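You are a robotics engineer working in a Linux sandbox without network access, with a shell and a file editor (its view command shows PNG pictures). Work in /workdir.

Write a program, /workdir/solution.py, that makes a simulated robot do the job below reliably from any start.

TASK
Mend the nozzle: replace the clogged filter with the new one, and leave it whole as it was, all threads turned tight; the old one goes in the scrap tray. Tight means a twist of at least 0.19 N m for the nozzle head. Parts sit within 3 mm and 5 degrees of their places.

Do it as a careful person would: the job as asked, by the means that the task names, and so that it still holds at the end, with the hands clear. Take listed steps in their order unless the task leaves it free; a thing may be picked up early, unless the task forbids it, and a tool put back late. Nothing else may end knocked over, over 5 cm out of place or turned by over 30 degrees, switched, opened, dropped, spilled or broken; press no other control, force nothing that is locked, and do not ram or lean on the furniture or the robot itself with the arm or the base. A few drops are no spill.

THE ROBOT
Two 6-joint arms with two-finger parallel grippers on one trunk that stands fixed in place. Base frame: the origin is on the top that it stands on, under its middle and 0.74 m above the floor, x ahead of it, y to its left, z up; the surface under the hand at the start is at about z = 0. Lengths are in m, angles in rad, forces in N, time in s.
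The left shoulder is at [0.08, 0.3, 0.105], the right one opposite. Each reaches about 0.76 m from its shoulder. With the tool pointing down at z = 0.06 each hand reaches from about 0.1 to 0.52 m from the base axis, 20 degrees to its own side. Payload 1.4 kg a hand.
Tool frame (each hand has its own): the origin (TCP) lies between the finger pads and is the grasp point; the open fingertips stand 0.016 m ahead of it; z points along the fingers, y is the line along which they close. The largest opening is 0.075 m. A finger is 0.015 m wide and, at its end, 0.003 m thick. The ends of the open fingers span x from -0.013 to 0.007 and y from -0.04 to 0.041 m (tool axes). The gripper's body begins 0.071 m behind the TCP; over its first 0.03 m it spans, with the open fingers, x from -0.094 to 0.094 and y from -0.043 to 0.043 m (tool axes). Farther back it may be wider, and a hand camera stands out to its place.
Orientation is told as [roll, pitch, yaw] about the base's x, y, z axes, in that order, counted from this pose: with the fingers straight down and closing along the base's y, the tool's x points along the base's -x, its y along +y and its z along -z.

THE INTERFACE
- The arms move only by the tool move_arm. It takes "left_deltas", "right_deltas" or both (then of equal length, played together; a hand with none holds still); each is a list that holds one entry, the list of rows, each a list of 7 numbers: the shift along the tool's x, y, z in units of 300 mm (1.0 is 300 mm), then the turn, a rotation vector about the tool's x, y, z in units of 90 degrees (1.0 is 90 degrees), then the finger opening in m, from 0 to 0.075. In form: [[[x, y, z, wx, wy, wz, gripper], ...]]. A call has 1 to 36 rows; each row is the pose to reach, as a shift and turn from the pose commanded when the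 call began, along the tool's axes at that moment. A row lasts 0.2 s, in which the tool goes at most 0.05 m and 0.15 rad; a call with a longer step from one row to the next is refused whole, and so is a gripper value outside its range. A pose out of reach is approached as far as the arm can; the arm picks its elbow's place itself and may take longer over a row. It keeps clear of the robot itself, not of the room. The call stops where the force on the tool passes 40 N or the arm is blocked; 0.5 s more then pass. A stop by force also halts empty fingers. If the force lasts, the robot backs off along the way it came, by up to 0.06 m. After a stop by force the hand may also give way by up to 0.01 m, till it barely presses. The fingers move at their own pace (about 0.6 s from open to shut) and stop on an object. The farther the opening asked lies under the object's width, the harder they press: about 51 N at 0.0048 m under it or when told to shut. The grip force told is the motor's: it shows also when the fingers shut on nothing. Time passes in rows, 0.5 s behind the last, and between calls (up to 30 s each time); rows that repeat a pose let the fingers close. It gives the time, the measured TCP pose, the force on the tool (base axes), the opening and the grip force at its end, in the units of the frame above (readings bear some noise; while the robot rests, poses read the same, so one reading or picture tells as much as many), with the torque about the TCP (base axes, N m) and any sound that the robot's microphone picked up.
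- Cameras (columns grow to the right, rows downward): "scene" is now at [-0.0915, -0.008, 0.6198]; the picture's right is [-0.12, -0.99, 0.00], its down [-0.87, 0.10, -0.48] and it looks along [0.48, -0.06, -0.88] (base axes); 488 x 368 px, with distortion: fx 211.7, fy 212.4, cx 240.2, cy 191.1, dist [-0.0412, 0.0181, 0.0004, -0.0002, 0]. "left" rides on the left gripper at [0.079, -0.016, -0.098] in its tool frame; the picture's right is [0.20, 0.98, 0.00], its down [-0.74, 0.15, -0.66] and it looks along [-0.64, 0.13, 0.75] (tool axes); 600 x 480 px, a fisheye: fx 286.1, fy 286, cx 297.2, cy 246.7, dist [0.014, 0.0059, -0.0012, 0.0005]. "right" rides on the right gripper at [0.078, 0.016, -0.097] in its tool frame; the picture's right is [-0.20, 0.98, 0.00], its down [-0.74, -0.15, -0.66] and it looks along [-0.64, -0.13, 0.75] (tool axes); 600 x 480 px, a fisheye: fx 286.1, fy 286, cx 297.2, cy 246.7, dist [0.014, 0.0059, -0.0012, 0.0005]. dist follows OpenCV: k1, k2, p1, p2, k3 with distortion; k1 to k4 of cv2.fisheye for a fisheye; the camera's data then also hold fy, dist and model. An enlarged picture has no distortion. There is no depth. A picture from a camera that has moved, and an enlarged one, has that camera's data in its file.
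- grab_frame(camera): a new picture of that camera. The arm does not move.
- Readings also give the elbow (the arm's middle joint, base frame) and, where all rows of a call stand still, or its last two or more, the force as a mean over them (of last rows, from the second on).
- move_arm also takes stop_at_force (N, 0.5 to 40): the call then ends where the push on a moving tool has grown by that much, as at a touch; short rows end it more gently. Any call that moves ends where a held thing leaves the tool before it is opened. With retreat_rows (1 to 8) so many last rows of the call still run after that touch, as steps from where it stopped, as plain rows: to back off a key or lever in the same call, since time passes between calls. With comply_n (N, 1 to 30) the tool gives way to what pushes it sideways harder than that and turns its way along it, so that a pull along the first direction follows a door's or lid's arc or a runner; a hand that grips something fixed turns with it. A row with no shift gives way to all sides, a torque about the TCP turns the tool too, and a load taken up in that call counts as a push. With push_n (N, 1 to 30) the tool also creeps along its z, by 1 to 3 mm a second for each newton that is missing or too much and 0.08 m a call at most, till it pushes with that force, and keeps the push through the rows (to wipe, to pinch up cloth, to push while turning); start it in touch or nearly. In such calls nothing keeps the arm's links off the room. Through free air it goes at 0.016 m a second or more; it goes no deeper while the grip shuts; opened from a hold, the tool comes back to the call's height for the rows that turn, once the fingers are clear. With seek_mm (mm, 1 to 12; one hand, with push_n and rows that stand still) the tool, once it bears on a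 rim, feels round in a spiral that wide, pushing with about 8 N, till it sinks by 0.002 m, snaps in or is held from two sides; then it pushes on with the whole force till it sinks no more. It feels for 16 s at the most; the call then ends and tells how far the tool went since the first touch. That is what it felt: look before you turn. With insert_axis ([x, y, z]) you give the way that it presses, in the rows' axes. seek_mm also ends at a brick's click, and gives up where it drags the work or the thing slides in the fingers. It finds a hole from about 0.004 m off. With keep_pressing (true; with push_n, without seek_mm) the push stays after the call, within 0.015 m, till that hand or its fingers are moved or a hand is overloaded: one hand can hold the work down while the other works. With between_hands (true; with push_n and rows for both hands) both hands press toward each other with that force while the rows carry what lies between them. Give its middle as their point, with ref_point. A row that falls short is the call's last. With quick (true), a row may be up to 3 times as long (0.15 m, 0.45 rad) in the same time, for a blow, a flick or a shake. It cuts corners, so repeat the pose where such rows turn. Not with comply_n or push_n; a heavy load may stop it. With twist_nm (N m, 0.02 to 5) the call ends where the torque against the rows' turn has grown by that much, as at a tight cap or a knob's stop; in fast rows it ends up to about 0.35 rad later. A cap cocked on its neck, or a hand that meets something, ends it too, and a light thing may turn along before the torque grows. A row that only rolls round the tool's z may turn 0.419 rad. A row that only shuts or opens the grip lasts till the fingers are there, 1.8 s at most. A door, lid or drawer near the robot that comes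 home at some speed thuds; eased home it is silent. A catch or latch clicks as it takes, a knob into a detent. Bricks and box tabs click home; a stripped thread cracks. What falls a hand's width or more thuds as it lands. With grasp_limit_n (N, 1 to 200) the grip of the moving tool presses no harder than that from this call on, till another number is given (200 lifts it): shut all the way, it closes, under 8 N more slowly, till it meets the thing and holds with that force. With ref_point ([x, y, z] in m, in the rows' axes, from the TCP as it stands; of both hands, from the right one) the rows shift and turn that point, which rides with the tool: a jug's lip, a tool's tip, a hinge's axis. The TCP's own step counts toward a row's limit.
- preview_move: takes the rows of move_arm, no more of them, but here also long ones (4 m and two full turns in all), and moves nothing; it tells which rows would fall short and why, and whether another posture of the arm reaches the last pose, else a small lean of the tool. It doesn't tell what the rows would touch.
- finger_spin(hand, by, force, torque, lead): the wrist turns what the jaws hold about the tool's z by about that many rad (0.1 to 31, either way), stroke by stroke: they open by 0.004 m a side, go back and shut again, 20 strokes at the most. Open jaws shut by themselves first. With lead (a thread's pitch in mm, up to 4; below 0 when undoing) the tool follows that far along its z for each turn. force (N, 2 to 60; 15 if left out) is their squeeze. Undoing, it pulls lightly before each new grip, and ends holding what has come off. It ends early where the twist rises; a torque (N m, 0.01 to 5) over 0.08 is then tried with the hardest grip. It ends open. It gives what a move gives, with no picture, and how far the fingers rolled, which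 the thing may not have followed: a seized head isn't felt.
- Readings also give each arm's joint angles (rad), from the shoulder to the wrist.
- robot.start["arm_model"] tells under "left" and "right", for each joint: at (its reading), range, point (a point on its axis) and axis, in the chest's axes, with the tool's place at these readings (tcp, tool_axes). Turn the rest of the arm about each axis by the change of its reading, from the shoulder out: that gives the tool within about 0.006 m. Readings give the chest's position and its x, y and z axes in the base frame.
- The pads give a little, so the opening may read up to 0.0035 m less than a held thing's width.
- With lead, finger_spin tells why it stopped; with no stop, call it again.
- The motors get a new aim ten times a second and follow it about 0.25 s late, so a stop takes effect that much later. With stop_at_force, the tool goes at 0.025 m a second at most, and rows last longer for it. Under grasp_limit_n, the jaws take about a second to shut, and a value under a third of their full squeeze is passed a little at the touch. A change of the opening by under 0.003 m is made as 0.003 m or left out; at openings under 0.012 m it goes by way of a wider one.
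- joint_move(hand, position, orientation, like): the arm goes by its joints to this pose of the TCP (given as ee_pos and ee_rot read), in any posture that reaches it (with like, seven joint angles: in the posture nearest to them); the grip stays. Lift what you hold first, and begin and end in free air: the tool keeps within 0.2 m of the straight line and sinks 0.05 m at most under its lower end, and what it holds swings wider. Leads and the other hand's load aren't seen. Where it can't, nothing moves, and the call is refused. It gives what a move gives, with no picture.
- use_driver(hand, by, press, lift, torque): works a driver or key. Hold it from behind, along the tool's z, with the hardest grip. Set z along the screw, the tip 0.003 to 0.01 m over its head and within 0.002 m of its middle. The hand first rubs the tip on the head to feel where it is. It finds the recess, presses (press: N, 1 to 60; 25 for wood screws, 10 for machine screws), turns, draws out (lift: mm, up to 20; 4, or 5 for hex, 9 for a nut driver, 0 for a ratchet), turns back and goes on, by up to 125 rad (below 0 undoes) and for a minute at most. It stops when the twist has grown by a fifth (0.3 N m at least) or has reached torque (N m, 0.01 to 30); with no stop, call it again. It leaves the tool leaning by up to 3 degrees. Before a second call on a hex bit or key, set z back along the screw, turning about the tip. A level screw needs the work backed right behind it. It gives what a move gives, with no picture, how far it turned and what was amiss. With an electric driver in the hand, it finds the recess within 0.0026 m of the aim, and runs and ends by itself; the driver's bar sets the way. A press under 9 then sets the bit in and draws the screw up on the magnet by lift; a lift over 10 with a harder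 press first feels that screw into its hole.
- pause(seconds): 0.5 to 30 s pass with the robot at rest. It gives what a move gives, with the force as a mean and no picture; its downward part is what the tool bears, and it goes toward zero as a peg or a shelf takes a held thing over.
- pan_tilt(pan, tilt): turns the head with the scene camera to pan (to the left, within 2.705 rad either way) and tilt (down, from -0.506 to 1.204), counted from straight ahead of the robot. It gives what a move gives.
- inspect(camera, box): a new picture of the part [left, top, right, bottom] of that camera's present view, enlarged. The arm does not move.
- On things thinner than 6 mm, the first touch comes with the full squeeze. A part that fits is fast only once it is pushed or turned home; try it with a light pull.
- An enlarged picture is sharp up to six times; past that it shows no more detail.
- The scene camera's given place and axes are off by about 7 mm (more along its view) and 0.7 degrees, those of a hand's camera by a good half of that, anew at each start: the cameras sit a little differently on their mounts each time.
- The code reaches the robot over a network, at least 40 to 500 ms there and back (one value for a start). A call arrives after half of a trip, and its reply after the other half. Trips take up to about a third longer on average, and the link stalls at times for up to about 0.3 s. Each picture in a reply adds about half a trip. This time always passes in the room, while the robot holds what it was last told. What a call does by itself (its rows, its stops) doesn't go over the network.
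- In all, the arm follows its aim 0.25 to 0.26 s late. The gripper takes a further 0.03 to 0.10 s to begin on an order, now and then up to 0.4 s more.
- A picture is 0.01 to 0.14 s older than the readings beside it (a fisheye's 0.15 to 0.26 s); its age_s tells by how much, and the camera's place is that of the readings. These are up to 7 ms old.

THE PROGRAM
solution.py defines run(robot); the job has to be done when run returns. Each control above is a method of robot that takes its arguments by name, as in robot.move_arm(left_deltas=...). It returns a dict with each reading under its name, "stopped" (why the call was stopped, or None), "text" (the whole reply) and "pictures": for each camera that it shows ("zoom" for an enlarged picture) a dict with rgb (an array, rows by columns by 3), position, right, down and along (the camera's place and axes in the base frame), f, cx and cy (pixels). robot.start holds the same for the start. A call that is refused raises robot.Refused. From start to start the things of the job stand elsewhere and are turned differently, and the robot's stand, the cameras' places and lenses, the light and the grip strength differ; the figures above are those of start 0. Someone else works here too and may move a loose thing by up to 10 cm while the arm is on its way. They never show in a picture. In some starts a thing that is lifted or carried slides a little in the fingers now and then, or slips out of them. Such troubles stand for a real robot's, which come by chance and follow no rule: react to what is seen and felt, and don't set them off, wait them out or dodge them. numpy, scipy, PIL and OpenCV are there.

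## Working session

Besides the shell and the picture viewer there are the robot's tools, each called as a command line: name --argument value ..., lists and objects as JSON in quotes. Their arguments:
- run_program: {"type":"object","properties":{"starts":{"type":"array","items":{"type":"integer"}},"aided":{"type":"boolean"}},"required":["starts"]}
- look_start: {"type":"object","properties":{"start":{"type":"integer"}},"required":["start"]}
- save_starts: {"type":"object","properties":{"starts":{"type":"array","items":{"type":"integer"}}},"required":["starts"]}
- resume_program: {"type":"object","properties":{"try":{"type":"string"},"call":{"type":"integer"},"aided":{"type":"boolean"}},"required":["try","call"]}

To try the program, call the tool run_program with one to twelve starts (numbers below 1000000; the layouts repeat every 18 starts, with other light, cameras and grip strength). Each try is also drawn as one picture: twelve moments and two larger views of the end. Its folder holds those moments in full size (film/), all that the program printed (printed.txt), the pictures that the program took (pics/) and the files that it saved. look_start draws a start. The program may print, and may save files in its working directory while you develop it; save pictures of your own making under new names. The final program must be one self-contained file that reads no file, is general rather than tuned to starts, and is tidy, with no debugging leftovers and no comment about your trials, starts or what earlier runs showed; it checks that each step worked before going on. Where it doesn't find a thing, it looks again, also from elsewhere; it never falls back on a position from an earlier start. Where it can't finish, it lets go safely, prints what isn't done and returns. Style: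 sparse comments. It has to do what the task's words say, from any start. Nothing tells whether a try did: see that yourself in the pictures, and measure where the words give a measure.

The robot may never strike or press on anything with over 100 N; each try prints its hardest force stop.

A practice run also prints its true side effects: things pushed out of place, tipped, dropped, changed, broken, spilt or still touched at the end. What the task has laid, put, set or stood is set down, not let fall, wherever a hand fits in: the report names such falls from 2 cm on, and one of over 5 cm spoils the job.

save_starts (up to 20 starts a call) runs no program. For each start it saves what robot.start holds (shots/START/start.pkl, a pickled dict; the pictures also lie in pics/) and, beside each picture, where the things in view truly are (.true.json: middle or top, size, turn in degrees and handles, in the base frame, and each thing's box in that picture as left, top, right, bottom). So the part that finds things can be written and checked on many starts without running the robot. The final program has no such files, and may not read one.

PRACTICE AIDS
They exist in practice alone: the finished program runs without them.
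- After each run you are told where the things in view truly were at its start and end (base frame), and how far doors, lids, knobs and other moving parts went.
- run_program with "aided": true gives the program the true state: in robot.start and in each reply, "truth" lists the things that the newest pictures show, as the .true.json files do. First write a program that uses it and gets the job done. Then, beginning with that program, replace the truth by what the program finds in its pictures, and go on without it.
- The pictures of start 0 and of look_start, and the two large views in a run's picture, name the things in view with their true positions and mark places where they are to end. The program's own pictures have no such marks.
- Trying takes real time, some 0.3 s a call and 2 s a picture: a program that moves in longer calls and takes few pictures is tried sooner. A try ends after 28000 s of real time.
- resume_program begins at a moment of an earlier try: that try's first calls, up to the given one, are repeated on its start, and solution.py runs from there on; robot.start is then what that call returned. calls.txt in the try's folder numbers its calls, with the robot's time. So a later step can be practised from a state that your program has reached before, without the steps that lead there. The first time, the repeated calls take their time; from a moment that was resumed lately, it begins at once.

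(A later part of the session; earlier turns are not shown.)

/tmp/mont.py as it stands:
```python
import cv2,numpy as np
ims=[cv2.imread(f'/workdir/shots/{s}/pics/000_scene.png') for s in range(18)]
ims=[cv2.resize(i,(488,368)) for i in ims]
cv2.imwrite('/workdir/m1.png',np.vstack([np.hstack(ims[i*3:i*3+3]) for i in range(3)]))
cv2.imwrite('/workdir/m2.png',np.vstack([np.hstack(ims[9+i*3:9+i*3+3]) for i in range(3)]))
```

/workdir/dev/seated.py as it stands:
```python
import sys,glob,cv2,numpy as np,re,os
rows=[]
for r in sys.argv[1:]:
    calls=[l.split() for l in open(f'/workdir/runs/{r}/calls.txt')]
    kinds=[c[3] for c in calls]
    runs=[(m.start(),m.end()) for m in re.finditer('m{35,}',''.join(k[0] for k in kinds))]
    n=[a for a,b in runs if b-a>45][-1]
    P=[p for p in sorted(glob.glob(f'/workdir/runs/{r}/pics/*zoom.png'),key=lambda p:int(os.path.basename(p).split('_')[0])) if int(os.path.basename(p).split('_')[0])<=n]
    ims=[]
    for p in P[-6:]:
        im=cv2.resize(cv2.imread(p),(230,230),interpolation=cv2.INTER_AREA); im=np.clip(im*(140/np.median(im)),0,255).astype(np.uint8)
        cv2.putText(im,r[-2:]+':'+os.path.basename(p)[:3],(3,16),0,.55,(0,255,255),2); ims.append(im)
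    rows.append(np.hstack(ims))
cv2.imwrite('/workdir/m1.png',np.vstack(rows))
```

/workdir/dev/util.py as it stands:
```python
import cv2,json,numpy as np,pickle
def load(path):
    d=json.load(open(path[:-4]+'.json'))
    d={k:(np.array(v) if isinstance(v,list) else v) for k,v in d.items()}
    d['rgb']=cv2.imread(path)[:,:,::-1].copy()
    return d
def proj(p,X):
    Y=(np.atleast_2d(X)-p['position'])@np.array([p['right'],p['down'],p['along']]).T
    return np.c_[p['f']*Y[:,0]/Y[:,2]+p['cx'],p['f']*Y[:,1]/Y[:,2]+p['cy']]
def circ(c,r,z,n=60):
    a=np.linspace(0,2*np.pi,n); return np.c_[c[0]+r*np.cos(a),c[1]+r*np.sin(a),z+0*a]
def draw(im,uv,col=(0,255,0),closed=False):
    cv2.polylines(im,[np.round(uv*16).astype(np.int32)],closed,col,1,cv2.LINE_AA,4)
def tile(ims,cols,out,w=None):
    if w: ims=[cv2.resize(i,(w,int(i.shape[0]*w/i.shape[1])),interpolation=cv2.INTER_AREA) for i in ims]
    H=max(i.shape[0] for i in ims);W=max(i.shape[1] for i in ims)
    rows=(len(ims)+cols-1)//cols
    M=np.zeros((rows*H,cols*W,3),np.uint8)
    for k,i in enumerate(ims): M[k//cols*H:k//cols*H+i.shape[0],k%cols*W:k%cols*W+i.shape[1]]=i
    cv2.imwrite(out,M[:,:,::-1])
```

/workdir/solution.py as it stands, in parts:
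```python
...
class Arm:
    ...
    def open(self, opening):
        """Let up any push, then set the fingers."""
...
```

View /workdir/m1.png

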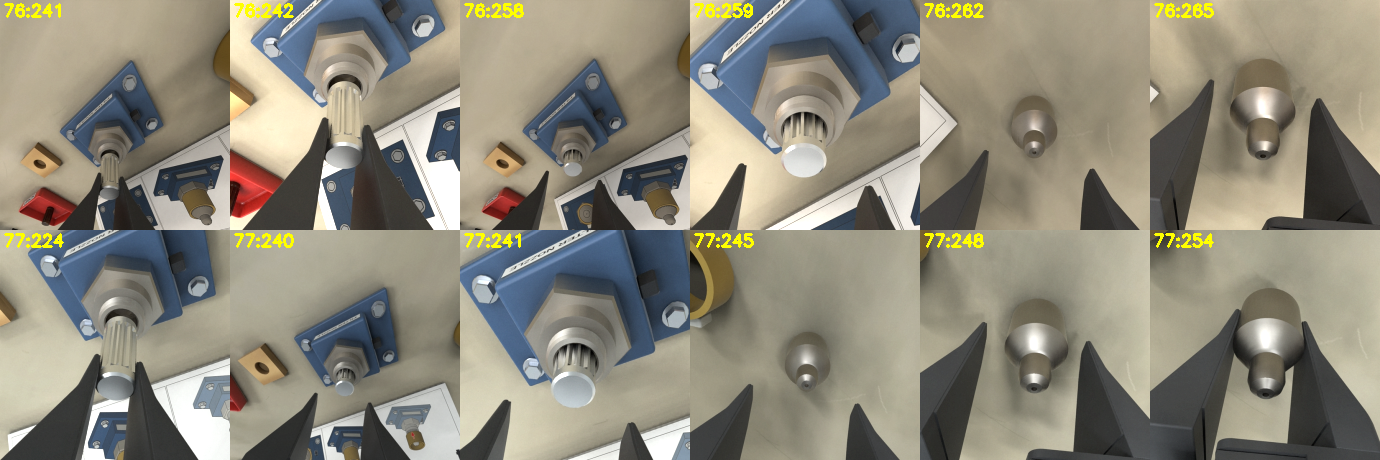

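run_program --starts '[84,85,86,87,88,89,102,103,104,105,106,107]'

```text
start 84: the program ran to its end; ended at 840 s after 431 calls; force stops 0; side effects: none; picture: runs/033_start84/film.png
truly, at the start (base frame, m): filter middle [0.398, -0.043, 0.025], turned 153.0 degrees; heater band middle [0.319, 0.105, 0.084], turned -90.0 degrees; nozzle head middle [0.315, 0.105, 0.107], turned -90.0 degrees; scrap tray top [0.402, -0.153, 0.004], turned -66.0 degrees; scrap tray middle [0.402, -0.153, 0.015], turned -66.0 degrees; cup rail middle [0.4, -0.47, 0.032], turned -90.0 degrees; cup rail middle [0.33, -0.47, 0.032], turned -90.0 degrees; thumb nut middle [0.26, -0.435, 0.008], turned -90.0 degrees; thumb nut middle [0.26, -0.505, 0.008], turned -90.0 degrees; filter block middle [0.285, -0.035, 0.009], turned -90.0 degrees; nozzle leaflet middle [0.614, -0.012, 0.133], turned -89.0 degrees; gripper leaflet middle [0.639, -0.665, 0.133], turned -90.0 degrees
truly, at the end (base frame, m): heater band middle [0.319, 0.105, 0.084], turned -91.0 degrees; nozzle head middle [0.315, 0.105, 0.107], turned -27.0 degrees; clogged filter middle [0.404, -0.158, 0.029], turned -108.0 degrees; scrap tray top [0.402, -0.153, 0.004], turned -66.0 degrees; thumb nut middle [0.26, -0.435, 0.008], turned -90.0 degrees; thumb nut middle [0.26, -0.505, 0.008], turned -90.0 degrees; cup rail middle [0.33, -0.47, 0.032], turned -90.0 degrees; cup rail middle [0.4, -0.47, 0.032], turned -90.0 degrees; scrap tray middle [0.402, -0.153, 0.015], turned -66.0 degrees; filter block middle [0.285, -0.035, 0.009], turned -90.0 degrees

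start 85: the program ran to its end; ended at 922 s after 429 calls; force stops 0; side effects: none; picture: runs/033_start85/film.png
truly, at the start (base frame, m): filter middle [0.403, 0.03, 0.025], turned -163.0 degrees; heater band middle [0.319, 0.105, 0.084], turned -90.0 degrees; nozzle head middle [0.315, 0.105, 0.107], turned -90.0 degrees; scrap tray top [0.257, -0.193, 0.004], turned -113.0 degrees; cup rail middle [0.4, -0.47, 0.032], turned -90.0 degrees; scrap tray middle [0.257, -0.193, 0.015], turned -113.0 degrees; cup rail middle [0.33, -0.47, 0.032], turned -90.0 degrees; nozzle leaflet middle [0.589, 0.181, 0.133], turned -81.0 degrees; thumb nut middle [0.26, -0.435, 0.008], turned -90.0 degrees; thumb nut middle [0.26, -0.505, 0.008], turned -90.0 degrees; filter block middle [0.285, -0.035, 0.009], turned -90.0 degrees; gripper leaflet middle [0.639, -0.665, 0.133], turned -90.0 degrees
truly, at the end (base frame, m): filter middle [0.315, 0.105, 0.079], turned -162.0 degrees; heater band middle [0.319, 0.105, 0.084], turned -91.0 degrees; nozzle head middle [0.315, 0.105, 0.107], turned -31.0 degrees; clogged filter middle [0.253, -0.189, 0.029], turned -125.0 degrees; scrap tray top [0.257, -0.193, 0.004], turned -113.0 degrees; thumb nut middle [0.26, -0.435, 0.008], turned -90.0 degrees; thumb nut middle [0.26, -0.505, 0.008], turned -90.0 degrees; cup rail middle [0.33, -0.47, 0.032], turned -90.0 degrees; cup rail middle [0.4, -0.47, 0.032], turned -90.0 degrees; scrap tray middle [0.257, -0.193, 0.015], turned -113.0 degrees; filter block middle [0.285, -0.035, 0.009], turned -90.0 degrees

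start 86: the program ran to its end; ended at 877 s after 470 calls; force stops 0; side effects: none; picture: runs/033_start86/film.png
truly, at the start (base frame, m): filter middle [0.231, -0.092, 0.025], turned -16.0 degrees; heater band middle [0.319, 0.105, 0.084], turned -90.0 degrees; nozzle head middle [0.315, 0.105, 0.107], turned -90.0 degrees; scrap tray top [0.395, -0.11, 0.004], turned -81.0 degrees; cup rail middle [0.4, -0.47, 0.032], turned -90.0 degrees; cup rail middle [0.33, -0.47, 0.032], turned -90.0 degrees; scrap tray middle [0.395, -0.11, 0.015], turned -81.0 degrees; thumb nut middle [0.26, -0.435, 0.008], turned -90.0 degrees; thumb nut middle [0.26, -0.505, 0.008], turned -90.0 degrees; nozzle leaflet middle [0.602, 0.078, 0.133], turned -93.0 degrees; filter block middle [0.285, -0.035, 0.009], turned -90.0 degrees; gripper leaflet middle [0.639, -0.665, 0.133], turned -90.0 degrees
truly, at the end (base frame, m): heater band middle [0.319, 0.105, 0.084], turned -91.0 degrees; nozzle head middle [0.315, 0.105, 0.107], turned -32.0 degrees; clogged filter middle [0.397, -0.109, 0.029], turned -91.0 degrees; scrap tray top [0.395, -0.11, 0.004], turned -81.0 degrees; thumb nut middle [0.26, -0.435, 0.008], turned -90.0 degrees; thumb nut middle [0.26, -0.505, 0.008], turned -90.0 degrees; cup rail middle [0.33, -0.47, 0.032], turned -90.0 degrees; cup rail middle [0.4, -0.47, 0.032], turned -90.0 degrees; scrap tray middle [0.395, -0.11, 0.015], turned -81.0 degrees; filter block middle [0.285, -0.035, 0.009], turned -90.0 degrees

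start 87: the program ran to its end; ended at 890 s after 396 calls; force stops 0; side effects: none; picture: runs/033_start87/film.png
truly, at the start (base frame, m): filter middle [0.291, 0.103, 0.025], turned 100.0 degrees; heater band middle [0.319, 0.205, 0.084], turned -90.0 degrees; nozzle head middle [0.315, 0.205, 0.107], turned -90.0 degrees; scrap tray top [0.411, 0.036, 0.004], turned -153.0 degrees; cup rail middle [0.4, -0.37, 0.032], turned -90.0 degrees; cup rail middle [0.33, -0.37, 0.032], turned -90.0 degrees; thumb nut middle [0.26, -0.335, 0.008], turned -90.0 degrees; thumb nut middle [0.26, -0.405, 0.008], turned -90.0 degrees; scrap tray middle [0.411, 0.036, 0.015], turned -153.0 degrees; filter block middle [0.285, 0.065, 0.009], turned -90.0 degrees; nozzle leaflet middle [0.623, 0.101, 0.133], turned -88.0 degrees; gripper leaflet middle [0.639, -0.565, 0.133], turned -90.0 degrees
truly, at the end (base frame, m): filter middle [0.315, 0.205, 0.079], turned 114.0 degrees; heater band middle [0.318, 0.205, 0.084], turned -91.0 degrees; nozzle head middle [0.315, 0.205, 0.107], turned -19.0 degrees; clogged filter middle [0.407, 0.038, 0.029], turned -98.0 degrees; scrap tray top [0.411, 0.036, 0.004], turned -153.0 degrees; thumb nut middle [0.26, -0.405, 0.008], turned -90.0 degrees; thumb nut middle [0.26, -0.335, 0.008], turned -90.0 degrees; cup rail middle [0.33, -0.37, 0.032], turned -90.0 degrees; cup rail middle [0.4, -0.37, 0.032], turned -90.0 degrees; parts block middle [0.265, -0.77, 0.009], turned -90.0 degrees; filter block middle [0.285, 0.065, 0.009], turned -90.0 degrees; peg board middle [0.39, -0.77, 0.008], turned -90.0 degrees

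start 88: the program ran to its end; ended at 978 s after 412 calls; force stops 0; side effects: none; picture: runs/033_start88/film.png
truly, at the start (base frame, m): filter middle [0.09, -0.022, 0.025], turned 158.0 degrees; heater band middle [0.269, 0.055, 0.084], turned -90.0 degrees; nozzle head middle [0.265, 0.055, 0.107], turned -90.0 degrees; scrap tray top [0.211, -0.19, 0.004], turned -95.0 degrees; scrap tray middle [0.211, -0.19, 0.015], turned -95.0 degrees; nozzle leaflet middle [0.52, 0.153, 0.133], turned -80.0 degrees; cup rail middle [0.35, -0.52, 0.032], turned -90.0 degrees; cup rail middle [0.28, -0.52, 0.032], turned -90.0 degrees; filter block middle [0.235, -0.085, 0.009], turned -90.0 degrees; thumb nut middle [0.21, -0.485, 0.008], turned -90.0 degrees; thumb nut middle [0.21, -0.555, 0.008], turned -90.0 degrees
truly, at the end (base frame, m): heater band middle [0.269, 0.055, 0.084], turned -91.0 degrees; nozzle head middle [0.265, 0.055, 0.107], turned -40.0 degrees; clogged filter middle [0.213, -0.189, 0.029], turned -117.0 degrees; scrap tray top [0.211, -0.19, 0.004], turned -95.0 degrees; thumb nut middle [0.21, -0.485, 0.008], turned -90.0 degrees; cup rail middle [0.28, -0.52, 0.032], turned -90.0 degrees; thumb nut middle [0.21, -0.555, 0.008], turned -90.0 degrees; cup rail middle [0.35, -0.52, 0.032], turned -90.0 degrees; scrap tray middle [0.211, -0.19, 0.015], turned -95.0 degrees; filter block middle [0.235, -0.085, 0.009], turned -90.0 degrees; nozzle leaflet middle [0.52, 0.153, 0.133], turned -80.0 degrees

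start 89: the program ran to its end; ended at 1027 s after 513 calls; force stops 0; side effects: none; picture: runs/033_start89/film.png
truly, at the start (base frame, m): filter middle [0.378, 0.153, 0.025], turned -134.0 degrees; heater band middle [0.319, 0.105, 0.084], turned -90.0 degrees; nozzle head middle [0.315, 0.105, 0.107], turned -90.0 degrees; scrap tray top [0.391, -0.096, 0.004], turned 11.0 degrees; cup rail middle [0.4, -0.47, 0.032], turned -90.0 degrees; nozzle leaflet middle [0.598, 0.213, 0.133], turned -84.0 degrees; cup rail middle [0.33, -0.47, 0.032], turned -90.0 degrees; thumb nut middle [0.26, -0.435, 0.008], turned -90.0 degrees; scrap tray middle [0.391, -0.096, 0.015], turned 11.0 degrees; thumb nut middle [0.26, -0.505, 0.008], turned -90.0 degrees; filter block middle [0.285, -0.035, 0.009], turned -90.0 degrees; gripper leaflet middle [0.639, -0.665, 0.133], turned -90.0 degrees
truly, at the end (base frame, m): filter middle [0.315, 0.105, 0.079], turned -175.0 degrees; heater band middle [0.319, 0.105, 0.084], turned -91.0 degrees; nozzle head middle [0.315, 0.105, 0.107], turned -27.0 degrees; clogged filter middle [0.389, -0.094, 0.029], turned -105.0 degrees; scrap tray top [0.391, -0.096, 0.004], turned 11.0 degrees; thumb nut middle [0.26, -0.435, 0.008], turned -90.0 degrees; thumb nut middle [0.26, -0.505, 0.008], turned -90.0 degrees; cup rail middle [0.33, -0.47, 0.032], turned -90.0 degrees; cup rail middle [0.4, -0.47, 0.032], turned -90.0 degrees; scrap tray middle [0.391, -0.096, 0.015], turned 11.0 degrees; filter block middle [0.285, -0.035, 0.009], turned -90.0 degrees
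Trouble: the nozzle head is not where it was.

start 102: the program ran to its end; ended at 994 s after 557 calls; force stops 0; side effects: none; picture: runs/033_start102/film.png
truly, at the start (base frame, m): filter middle [0.398, -0.043, 0.025], turned 153.0 degrees; heater band middle [0.319, 0.105, 0.084], turned -90.0 degrees; nozzle head middle [0.315, 0.105, 0.107], turned -90.0 degrees; scrap tray top [0.402, -0.153, 0.004], turned -66.0 degrees; scrap tray middle [0.402, -0.153, 0.015], turned -66.0 degrees; cup rail middle [0.4, -0.47, 0.032], turned -90.0 degrees; cup rail middle [0.33, -0.47, 0.032], turned -90.0 degrees; thumb nut middle [0.26, -0.435, 0.008], turned -90.0 degrees; thumb nut middle [0.26, -0.505, 0.008], turned -90.0 degrees; filter block middle [0.285, -0.035, 0.009], turned -90.0 degrees; nozzle leaflet middle [0.614, -0.012, 0.133], turned -89.0 degrees; gripper leaflet middle [0.639, -0.665, 0.133], turned -90.0 degrees
truly, at the end (base frame, m): filter middle [0.315, 0.105, 0.079], turned 161.0 degrees; heater band middle [0.319, 0.105, 0.084], turned -91.0 degrees; nozzle head middle [0.315, 0.105, 0.107], turned -30.0 degrees; clogged filter middle [0.402, -0.163, 0.029], turned -99.0 degrees; scrap tray top [0.402, -0.153, 0.004], turned -66.0 degrees; thumb nut middle [0.26, -0.435, 0.008], turned -90.0 degrees; thumb nut middle [0.26, -0.505, 0.008], turned -90.0 degrees; cup rail middle [0.33, -0.47, 0.032], turned -90.0 degrees; cup rail middle [0.4, -0.47, 0.032], turned -90.0 degrees; scrap tray middle [0.402, -0.153, 0.015], turned -66.0 degrees; filter block middle [0.285, -0.035, 0.009], turned -90.0 degrees

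start 103: the program ran to its end; ended at 857 s after 449 calls; force stops 0; side effects: none; picture: runs/033_start103/film.png
truly, at the start (base frame, m): filter middle [0.403, 0.03, 0.025], turned -163.0 degrees; heater band middle [0.319, 0.105, 0.084], turned -90.0 degrees; nozzle head middle [0.315, 0.105, 0.107], turned -90.0 degrees; scrap tray top [0.257, -0.193, 0.004], turned -113.0 degrees; cup rail middle [0.4, -0.47, 0.032], turned -90.0 degrees; scrap tray middle [0.257, -0.193, 0.015], turned -113.0 degrees; cup rail middle [0.33, -0.47, 0.032], turned -90.0 degrees; nozzle leaflet middle [0.589, 0.181, 0.133], turned -81.0 degrees; thumb nut middle [0.26, -0.435, 0.008], turned -90.0 degrees; thumb nut middle [0.26, -0.505, 0.008], turned -90.0 degrees; filter block middle [0.285, -0.035, 0.009], turned -90.0 degrees; gripper leaflet middle [0.639, -0.665, 0.133], turned -90.0 degrees
truly, at the end (base frame, m): filter middle [0.315, 0.105, 0.079], turned -165.0 degrees; heater band middle [0.319, 0.104, 0.084], turned -92.0 degrees; nozzle head middle [0.315, 0.105, 0.107], turned -18.0 degrees; clogged filter middle [0.255, -0.192, 0.029], turned -118.0 degrees; scrap tray top [0.257, -0.193, 0.004], turned -113.0 degrees; thumb nut middle [0.26, -0.435, 0.008], turned -90.0 degrees; thumb nut middle [0.26, -0.505, 0.008], turned -90.0 degrees; cup rail middle [0.33, -0.47, 0.032], turned -90.0 degrees; cup rail middle [0.4, -0.47, 0.032], turned -90.0 degrees; scrap tray middle [0.257, -0.193, 0.015], turned -113.0 degrees

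start 104: the program ran to its end; ended at 917 s after 427 calls; force stops 0; side effects: none; picture: runs/033_start104/film.png
truly, at the start (base frame, m): filter middle [0.231, -0.092, 0.025], turned -16.0 degrees; heater band middle [0.319, 0.105, 0.084], turned -90.0 degrees; nozzle head middle [0.315, 0.105, 0.107], turned -90.0 degrees; scrap tray top [0.395, -0.11, 0.004], turned -81.0 degrees; cup rail middle [0.4, -0.47, 0.032], turned -90.0 degrees; cup rail middle [0.33, -0.47, 0.032], turned -90.0 degrees; scrap tray middle [0.395, -0.11, 0.015], turned -81.0 degrees; thumb nut middle [0.26, -0.435, 0.008], turned -90.0 degrees; thumb nut middle [0.26, -0.505, 0.008], turned -90.0 degrees; nozzle leaflet middle [0.602, 0.078, 0.133], turned -93.0 degrees; filter block middle [0.285, -0.035, 0.009], turned -90.0 degrees; gripper leaflet middle [0.639, -0.665, 0.133], turned -90.0 degrees
truly, at the end (base frame, m): heater band middle [0.319, 0.105, 0.084], turned -89.0 degrees; nozzle head middle [0.315, 0.105, 0.107], turned -24.0 degrees; clogged filter middle [0.392, -0.105, 0.029], turned -95.0 degrees; scrap tray top [0.395, -0.11, 0.004], turned -81.0 degrees; thumb nut middle [0.26, -0.435, 0.008], turned -90.0 degrees; thumb nut middle [0.26, -0.505, 0.008], turned -90.0 degrees; cup rail middle [0.33, -0.47, 0.032], turned -90.0 degrees; cup rail middle [0.4, -0.47, 0.032], turned -90.0 degrees; scrap tray middle [0.395, -0.11, 0.015], turned -81.0 degrees; filter block middle [0.285, -0.035, 0.009], turned -90.0 degrees

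start 105: the program ran to its end; ended at 1034 s after 407 calls; force stops 0; side effects: none; picture: runs/033_start105/film.png
truly, at the start (base frame, m): filter middle [0.291, 0.103, 0.025], turned 100.0 degrees; heater band middle [0.319, 0.205, 0.084], turned -90.0 degrees; nozzle head middle [0.315, 0.205, 0.107], turned -90.0 degrees; scrap tray top [0.411, 0.036, 0.004], turned -153.0 degrees; cup rail middle [0.4, -0.37, 0.032], turned -90.0 degrees; cup rail middle [0.33, -0.37, 0.032], turned -90.0 degrees; thumb nut middle [0.26, -0.335, 0.008], turned -90.0 degrees; thumb nut middle [0.26, -0.405, 0.008], turned -90.0 degrees; filter block middle [0.285, 0.065, 0.009], turned -90.0 degrees; scrap tray middle [0.411, 0.036, 0.015], turned -153.0 degrees; gripper leaflet middle [0.639, -0.565, 0.133], turned -90.0 degrees; nozzle leaflet middle [0.623, 0.101, 0.133], turned -88.0 degrees
truly, at the end (base frame, m): filter middle [0.315, 0.205, 0.079], turned 114.0 degrees; heater band middle [0.319, 0.205, 0.084], turned -91.0 degrees; nozzle head middle [0.315, 0.205, 0.107], turned -36.0 degrees; clogged filter middle [0.407, 0.036, 0.029], turned -100.0 degrees; scrap tray top [0.411, 0.036, 0.004], turned -153.0 degrees; thumb nut middle [0.26, -0.405, 0.008], turned -90.0 degrees; thumb nut middle [0.26, -0.335, 0.008], turned -90.0 degrees; cup rail middle [0.33, -0.37, 0.032], turned -90.0 degrees; cup rail middle [0.4, -0.37, 0.032], turned -90.0 degrees; parts block middle [0.265, -0.77, 0.009], turned -90.0 degrees; filter block middle [0.285, 0.065, 0.009], turned -90.0 degrees; peg board middle [0.39, -0.77, 0.008], turned -90.0 degrees

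start 106: the program ran to its end; ended at 843 s after 431 calls; force stops 0; side effects: none; picture: runs/033_start106/film.png
truly, at the start (base frame, m): filter middle [0.09, -0.022, 0.025], turned 158.0 degrees; heater band middle [0.269, 0.055, 0.084], turned -90.0 degrees; nozzle head middle [0.265, 0.055, 0.107], turned -90.0 degrees; scrap tray top [0.211, -0.19, 0.004], turned -95.0 degrees; scrap tray middle [0.211, -0.19, 0.015], turned -95.0 degrees; nozzle leaflet middle [0.52, 0.153, 0.133], turned -80.0 degrees; cup rail middle [0.35, -0.52, 0.032], turned -90.0 degrees; cup rail middle [0.28, -0.52, 0.032], turned -90.0 degrees; filter block middle [0.235, -0.085, 0.009], turned -90.0 degrees; thumb nut middle [0.21, -0.485, 0.008], turned -90.0 degrees; thumb nut middle [0.21, -0.555, 0.008], turned -90.0 degrees
truly, at the end (base frame, m): heater band middle [0.269, 0.055, 0.084], turned -91.0 degrees; nozzle head middle [0.265, 0.055, 0.107], turned -19.0 degrees; clogged filter middle [0.21, -0.188, 0.029], turned -126.0 degrees; scrap tray top [0.211, -0.19, 0.004], turned -95.0 degrees; thumb nut middle [0.21, -0.485, 0.008], turned -90.0 degrees; cup rail middle [0.28, -0.52, 0.032], turned -90.0 degrees; thumb nut middle [0.21, -0.555, 0.008], turned -90.0 degrees; cup rail middle [0.35, -0.52, 0.032], turned -90.0 degrees; scrap tray middle [0.211, -0.19, 0.015], turned -95.0 degrees; filter block middle [0.235, -0.085, 0.009], turned -90.0 degrees; nozzle leaflet middle [0.52, 0.153, 0.133], turned -80.0 degrees
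Trouble: the heater band is not where it was.

start 107: the program ran to its end; ended at 1024 s after 463 calls; force stops 0; side effects: none; picture: runs/033_start107/film.png
truly, at the start (base frame, m): filter middle [0.378, 0.153, 0.025], turned -134.0 degrees; heater band middle [0.319, 0.105, 0.084], turned -90.0 degrees; nozzle head middle [0.315, 0.105, 0.107], turned -90.0 degrees; scrap tray top [0.391, -0.096, 0.004], turned 11.0 degrees; cup rail middle [0.4, -0.47, 0.032], turned -90.0 degrees; nozzle leaflet middle [0.598, 0.213, 0.133], turned -84.0 degrees; cup rail middle [0.33, -0.47, 0.032], turned -90.0 degrees; thumb nut middle [0.26, -0.435, 0.008], turned -90.0 degrees; scrap tray middle [0.391, -0.096, 0.015], turned 11.0 degrees; thumb nut middle [0.26, -0.505, 0.008], turned -90.0 degrees; filter block middle [0.285, -0.035, 0.009], turned -90.0 degrees; gripper leaflet middle [0.639, -0.665, 0.133], turned -90.0 degrees
truly, at the end (base frame, m): filter middle [0.315, 0.105, 0.079], turned 177.0 degrees; heater band middle [0.319, 0.105, 0.084], turned -89.0 degrees; nozzle head middle [0.315, 0.105, 0.107], turned -27.0 degrees; clogged filter middle [0.39, -0.094, 0.029], turned -93.0 degrees; scrap tray top [0.391, -0.096, 0.004], turned 11.0 degrees; thumb nut middle [0.26, -0.435, 0.008], turned -90.0 degrees; thumb nut middle [0.26, -0.505, 0.008], turned -90.0 degrees; cup rail middle [0.33, -0.47, 0.032], turned -90.0 degrees; cup rail middle [0.4, -0.47, 0.032], turned -90.0 degrees; scrap tray middle [0.391, -0.096, 0.015], turned 11.0 degrees; filter block middle [0.285, -0.035, 0.009], turned -90.0 degrees
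```

```bash
cd /workdir; cmp solution.py old/solution_032.py && echo same; sed -i 's/P\[-6:\]/P[-8:]/' dev/seated.py; python dev/seated.py 033_start84 033_start86 033_start88 033_start104 033_start106
python - <<'E'
import glob,os,cv2,numpy as np
rows=[]
for r in ('032_start72','032_start73','032_start82','033_start89','033_start106','032_start81','032_start83'):
    S=sorted(glob.glob(f'/workdir/runs/{r}/pics/*_scene.png')); Z=sorted(glob.glob(f'/workdir/runs/{r}/pics/*_zoom.png'))
    calls=[l.split() for l in open(f'/workdir/runs/{r}/calls.txt')]
    print(r,[os.path.basename(s)[:3] for s in S],[c[0]+'@'+c[1] for c in calls if c[3]=='grab_frame'],len(Z))
E
```

```text
same
032_start72 ['000', '005', '402'] ['4@8.9', '361@946.8'] 119
032_start73 ['000', '005', '419'] ['4@8.6', '378@885.2'] 162
032_start82 ['000', '005', '147', '281'] ['4@8.1', '124@352.1', '250@561.3'] 130
033_start89 ['000', '005', '248'] ['4@7.9', '217@501.4'] 141
033_start106 ['000', '005', '394'] ['4@7.3', '353@735.0'] 113
032_start81 ['000', '005', '087'] ['4@8.1', '72@233.4'] 127
032_start83 ['000', '005', '068'] ['4@8.2', '56@170.6'] 125
```

View /workdir/m1.png

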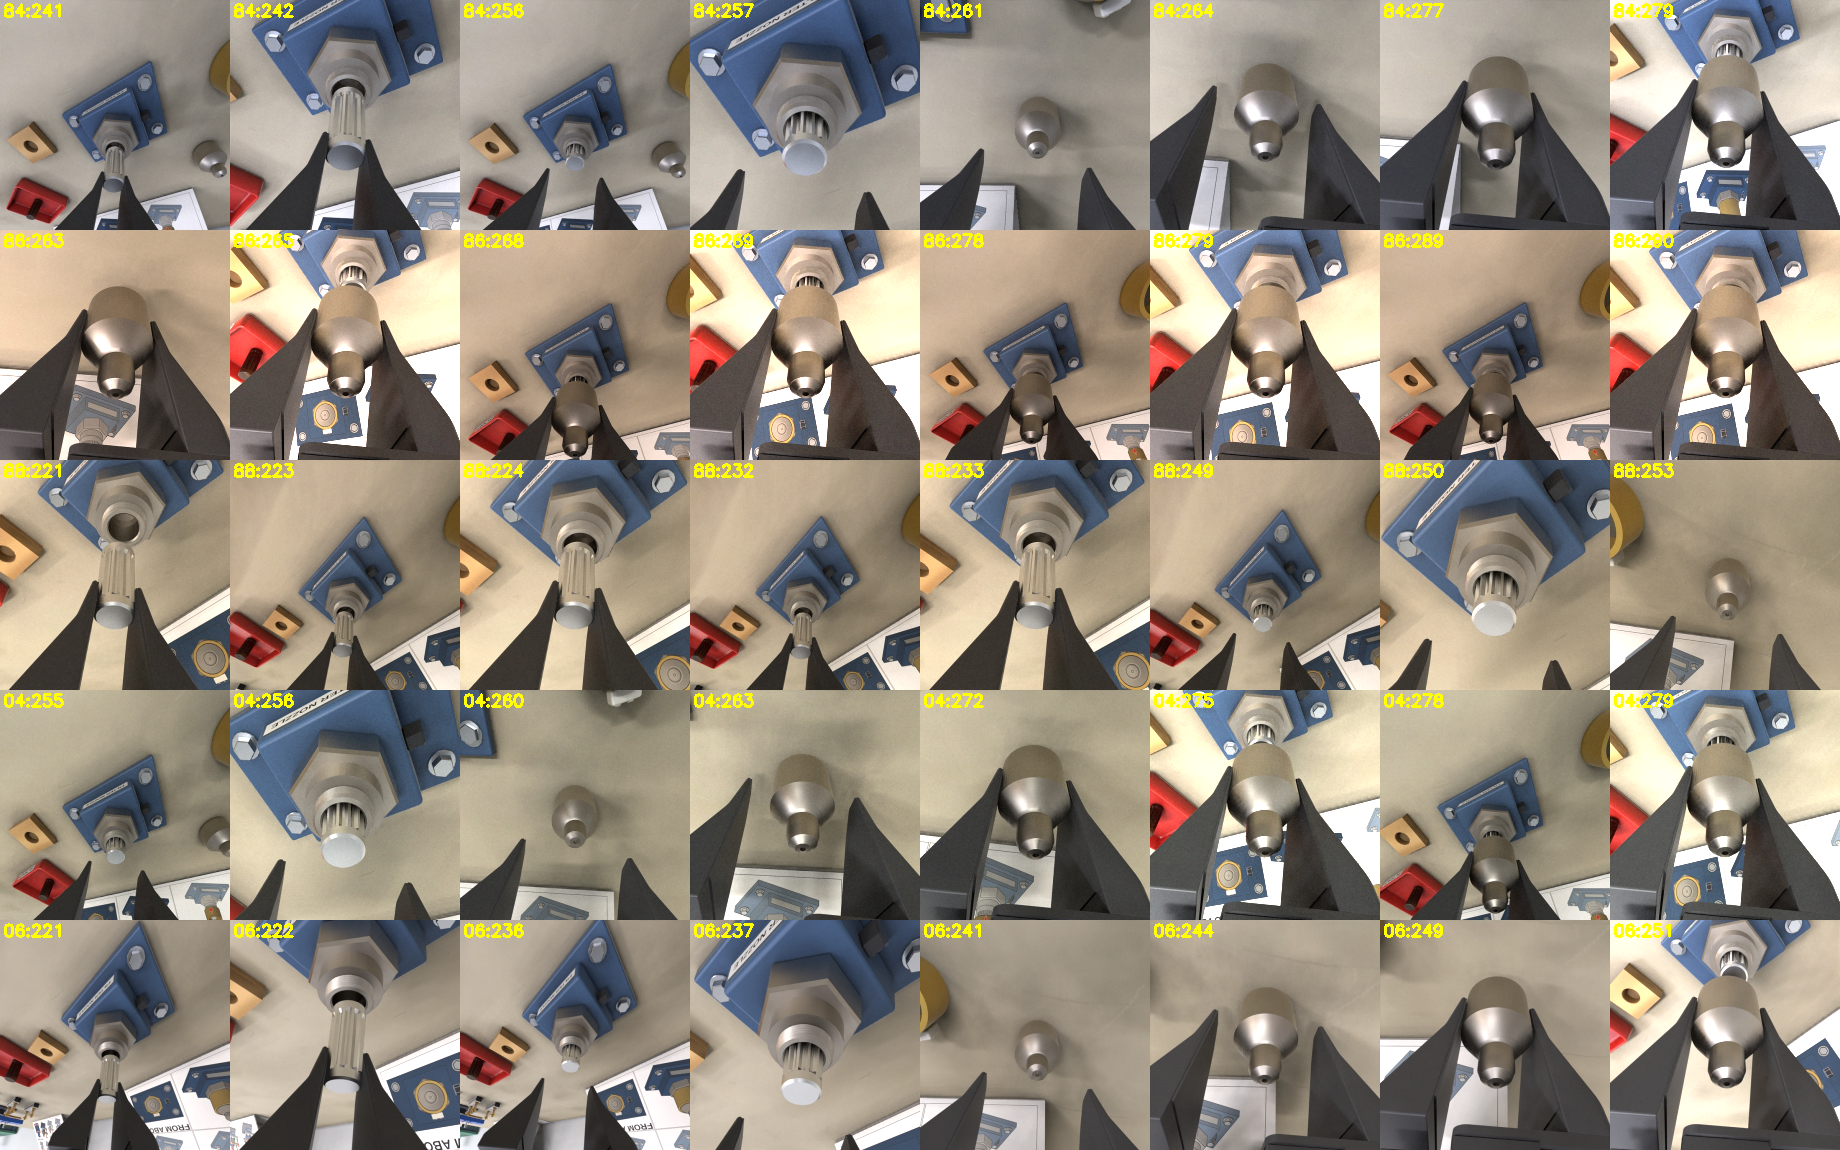

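```bash
cd /workdir && cmp solution.py old/solution_032.py && echo "same as tested" ; wc -l solution.py; python -m py_compile solution.py && echo compiles; grep -nE "truth|open\(|np\.load|pickle|imread|imwrite|savez|\.save\(" solution.py; echo "--- comments:"; grep -nE "#" solution.py | head -60; ls
```

```text
same as tested
1598 solution.py
compiles
569:    def open(self, opening):
767:            arm.open(WIDE)
773:            arm.open(opening)
781:                arm.open(WIDE)
1254:            arm.open(opening)
1313:        arm.open(opening)
1372:            arm.open(SHUT)
1380:            arm.open(WIDE)
1391:            arm.open(arm.opening or arm.width + .02)
1418:        arm.open(.058)
--- comments:
106:# A model lists convex solids from back to front, as seen from the eye; one without a colour only hides others.
155:MOUTH = .083  # height of the filter's bore
383:FRICTION = np.array([.005, .012, .009, .0095, .0105, .009])  # how far each joint trails its command
384:PAD = np.array([-.001, 0, .008])  # where a held part's axis runs between the pads
406:        self.resting = grasp_pose(self.base + .2 * toward(outward) + .16 * UP, outward, .1)  # out of the head camera's way
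414:        self.shunned = []  # joint angles that it failed to get to
613:        self.proofs = (.36, .5)  # how much of its outline has to show where it is expected, and in doubt
637:        self.tipped = swung((self.radius, 0, 0), (0, np.arctan(2 * self.radius / height) / 3, 0))  # from here it rights itself
920:CORNER, CELLS = np.array([.62, .7, 0]), (1400, 660)  # the far left corner of the table's plan, and its size
921:LOW = .019  # height taken for clutter
922:LOOKOUTS = {'left': [(-.7, .34), (-.15, .34), (.8, .19), (.4, .34), (-1.25, .34), (1., .34)],  # bearing and reach
1130:                        remote.append(T)  # far from the work, a plain cylinder may well be something else
1164:LEEWAYS = [(.028, .005, .07), (.012, .005, .07), (.009, .0025, 0)]  # for the opening, from things and from the mast
1396:STROKE = 1.75  # half the wrist's turn in one stroke
1397:TIGHT = .29  # twist beyond that of free running, with a margin for the joints' friction
1405:        self.terminal = None  # which way the band's terminal pointed at first, in the nozzle's frame
__pycache__
build.sh
dev
m1.png
m2.png
mont.py
old
pics
runs
shots
solution.py
src
start0
```

```bash
cd /workdir && ls runs | tail -30; for d in $(ls -d runs/*03[23]* 2>/dev/null); do echo "== $d"; ls $d | head -20; done | head -80
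```

```text
029_start62
029_start63
029_start65
029_start66
030_start60
031_start61
032_start72
032_start73
032_start74
032_start75
032_start76
032_start77
032_start78
032_start79
032_start80
032_start81
032_start82
032_start83
033_start102
033_start103
033_start104
033_start105
033_start106
033_start107
033_start84
033_start85
033_start86
033_start87
033_start88
033_start89
== runs/032_start72
calls.txt
film
film.png
pics
printed.txt
solution.py
== runs/032_start73
calls.txt
film
film.png
pics
printed.txt
solution.py
== runs/032_start74
calls.txt
film
film.png
pics
printed.txt
solution.py
== runs/032_start75
calls.txt
film
film.png
pics
printed.txt
solution.py
== runs/032_start76
calls.txt
film
film.png
pics
printed.txt
solution.py
== runs/032_start77
calls.txt
film
film.png
pics
printed.txt
solution.py
== runs/032_start78
calls.txt
film
film.png
pics
printed.txt
solution.py
== runs/032_start79
calls.txt
film
film.png
pics
printed.txt
solution.py
== runs/032_start80
calls.txt
film
film.png
pics
printed.txt
solution.py
== runs/032_start81
calls.txt
film
film.png
pics
printed.txt
solution.py
== runs/032_start82
calls.txt
film
film.png
pics
printed.txt
solution.py
== runs/032_start83
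calls.txt
film
```

```bash
cd /workdir && grep -n "not where it was" -B25 -A25 solution.py | head -150
```

```text
857-            return False
858-
859-        def judge(T):
860-            if doubt and small:
861-                return view.proof(thing.model, T, not at_nozzle) * self.plausible(view, supports, thing, T)
862-            return view.proof(thing.model, T)
863-
864-        T, proof = view.search(thing, guesses, span, judge)
865-        if at_nozzle:
866-            view.masks += [apply(self.nozzle, BORE)] * (thing in self.filters)
867-            seat = self.nozzle @ pose((thing.seat + thing.play / 2) * UP, heading((inv(self.nozzle) @ T)[:3, 0]) * UP)
868-            seat = view.fit(thing.model, seat, (.0003, .0003, .004), (.005, .005, 1e-4), 13)[0]
869-            seated = judge(seat)
870-            T, proof = (seat, seated) if seated > proof - .07 else (T, proof)
871-        elif small and tilt(T) > .3:
872-            ray, height = thing.middle(T) - view.camera[:3, 3], thing.lowest(T) - .004 * self.over_tray(thing.middle(T))
873-            T = moved(T, -height * ray / ray[2]) if abs(height) < -.009 * ray[2] / norm(ray) else T
874-        if proof > thing.proofs[doubt and not (at_nozzle and thing is self.band)]:
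875-            self.note(thing, T)
876-            return True
877-        return False
878-
879-    def confirm(self, arm, thing, span):
880-        if not self.see(arm, thing, [thing.place], span):
881-            self.forget(thing)
882:            raise Trouble(f'the {thing.name} is not where it was')
883-
884-    def see_load(self, arm):
885-        """Note how the load sits in the fingers now, if it shows; it may have slid and swung between the pads."""
886-        part, tool, held = arm.load, arm.tool, arm.held
887-
888-        def model(eye):
889-            return [(apply(held, corners), colour) for corners, colour in part.model(apply(inv(held), eye))]
890-
891-        view = arm.look(part.middle(tool @ held), .055)
892-        view.masks = []
893-        freedom = (.004, .002, .004), (.03, .08, .03)
894-        T, quality = view.fit(model, tool, *freedom, 9)
895-        if quality < .78:
896-            guesses = [tool @ swung(PAD, (0, angle, 0)) for angle in np.arange(-6, 7) * .12]
897-            slid = view.locate(model, guesses, .02, *freedom, axes=tool[:3, [0, 2, 1]])[0]
898-            T, quality = slid if slid[1] > quality + .03 else (T, quality)
899-        if quality > .5:
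900-            arm.held = inv(tool) @ T @ held
901-        return quality > .5
902-
903-    def see_terminal(self, arm):
904-        """Note which way the band's terminal points, by a look from the side; True if it shows."""
905-        band = self.band
906-        for turn in (-1.7, 1.7, -.6, .6):
907-            self.overlook(arm, band.middle(), turn)
```

```bash
cd /workdir && for s in 032_start72 032_start73 033_start106 032_start82 033_start89 032_start81 032_start83; do echo "=== $s"; cat runs/$s/printed.txt; ls runs/$s/pics | wc -l; wc -l runs/$s/calls.txt; done; cat mont.py; ls runs/032_start72/film; head -20 runs/032_start72/calls.txt | cut -c1-200
```

```text
=== 032_start72
Trouble: the heater band is not where it was.
248
457 runs/032_start72/calls.txt
=== 032_start73
Trouble: the heater band is not where it was.
334
552 runs/032_start73/calls.txt
=== 033_start106
Trouble: the heater band is not where it was.
236
431 runs/033_start106/calls.txt
=== 032_start82
Trouble: the nozzle head slipped from the fingers.
Trouble: the nozzle head is not where it was.
272
455 runs/032_start82/calls.txt
=== 033_start89
Trouble: the nozzle head is not where it was.
292
513 runs/033_start89/calls.txt
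=== 032_start81
Trouble: the heater band slipped from the fingers.
264
488 runs/032_start81/calls.txt
=== 032_start83
Trouble: the heater band slipped from the fingers.
260
478 runs/032_start83/calls.txt
import sys; sys.path.insert(0,'/workdir/dev')
from util import *
out=sys.argv[1]; cols=int(sys.argv[2]); w=int(sys.argv[3]); fs=sys.argv[4:]
ims=[]
for f in fs:
    i=cv2.imread(f)[:,:,::-1].copy(); i=cv2.resize(i,(w,int(i.shape[0]*w/i.shape[1])),interpolation=cv2.INTER_AREA)
    cv2.putText(i,'/'.join(f.split('/')[-3:]).replace('/pics','')[:-4],(3,12),0,0.4,(255,255,0),1); ims.append(i)
tile(ims,cols,out)
00_0s.png
01_50s.png
02_108s.png
03_161s.png
04_206s.png
05_271s.png
06_374s.png
07_470s.png
08_587s.png
09_732s.png
10_947s.png
11_1107s.png
1 3.5 s move_arm
2 7.0 s move_arm
3 8.5 s pan_tilt
4 8.9 s grab_frame
5 9.5 s inspect
6 10.1 s inspect
7 10.7 s inspect
8 11.3 s inspect
9 11.9 s inspect
10 12.6 s inspect
11 13.2 s inspect
12 13.8 s inspect
13 14.4 s inspect
14 15.0 s inspect
15 15.7 s inspect
16 16.3 s inspect
17 16.9 s inspect
18 17.5 s inspect
19 18.1 s inspect
20 50.0 s move_arm
```

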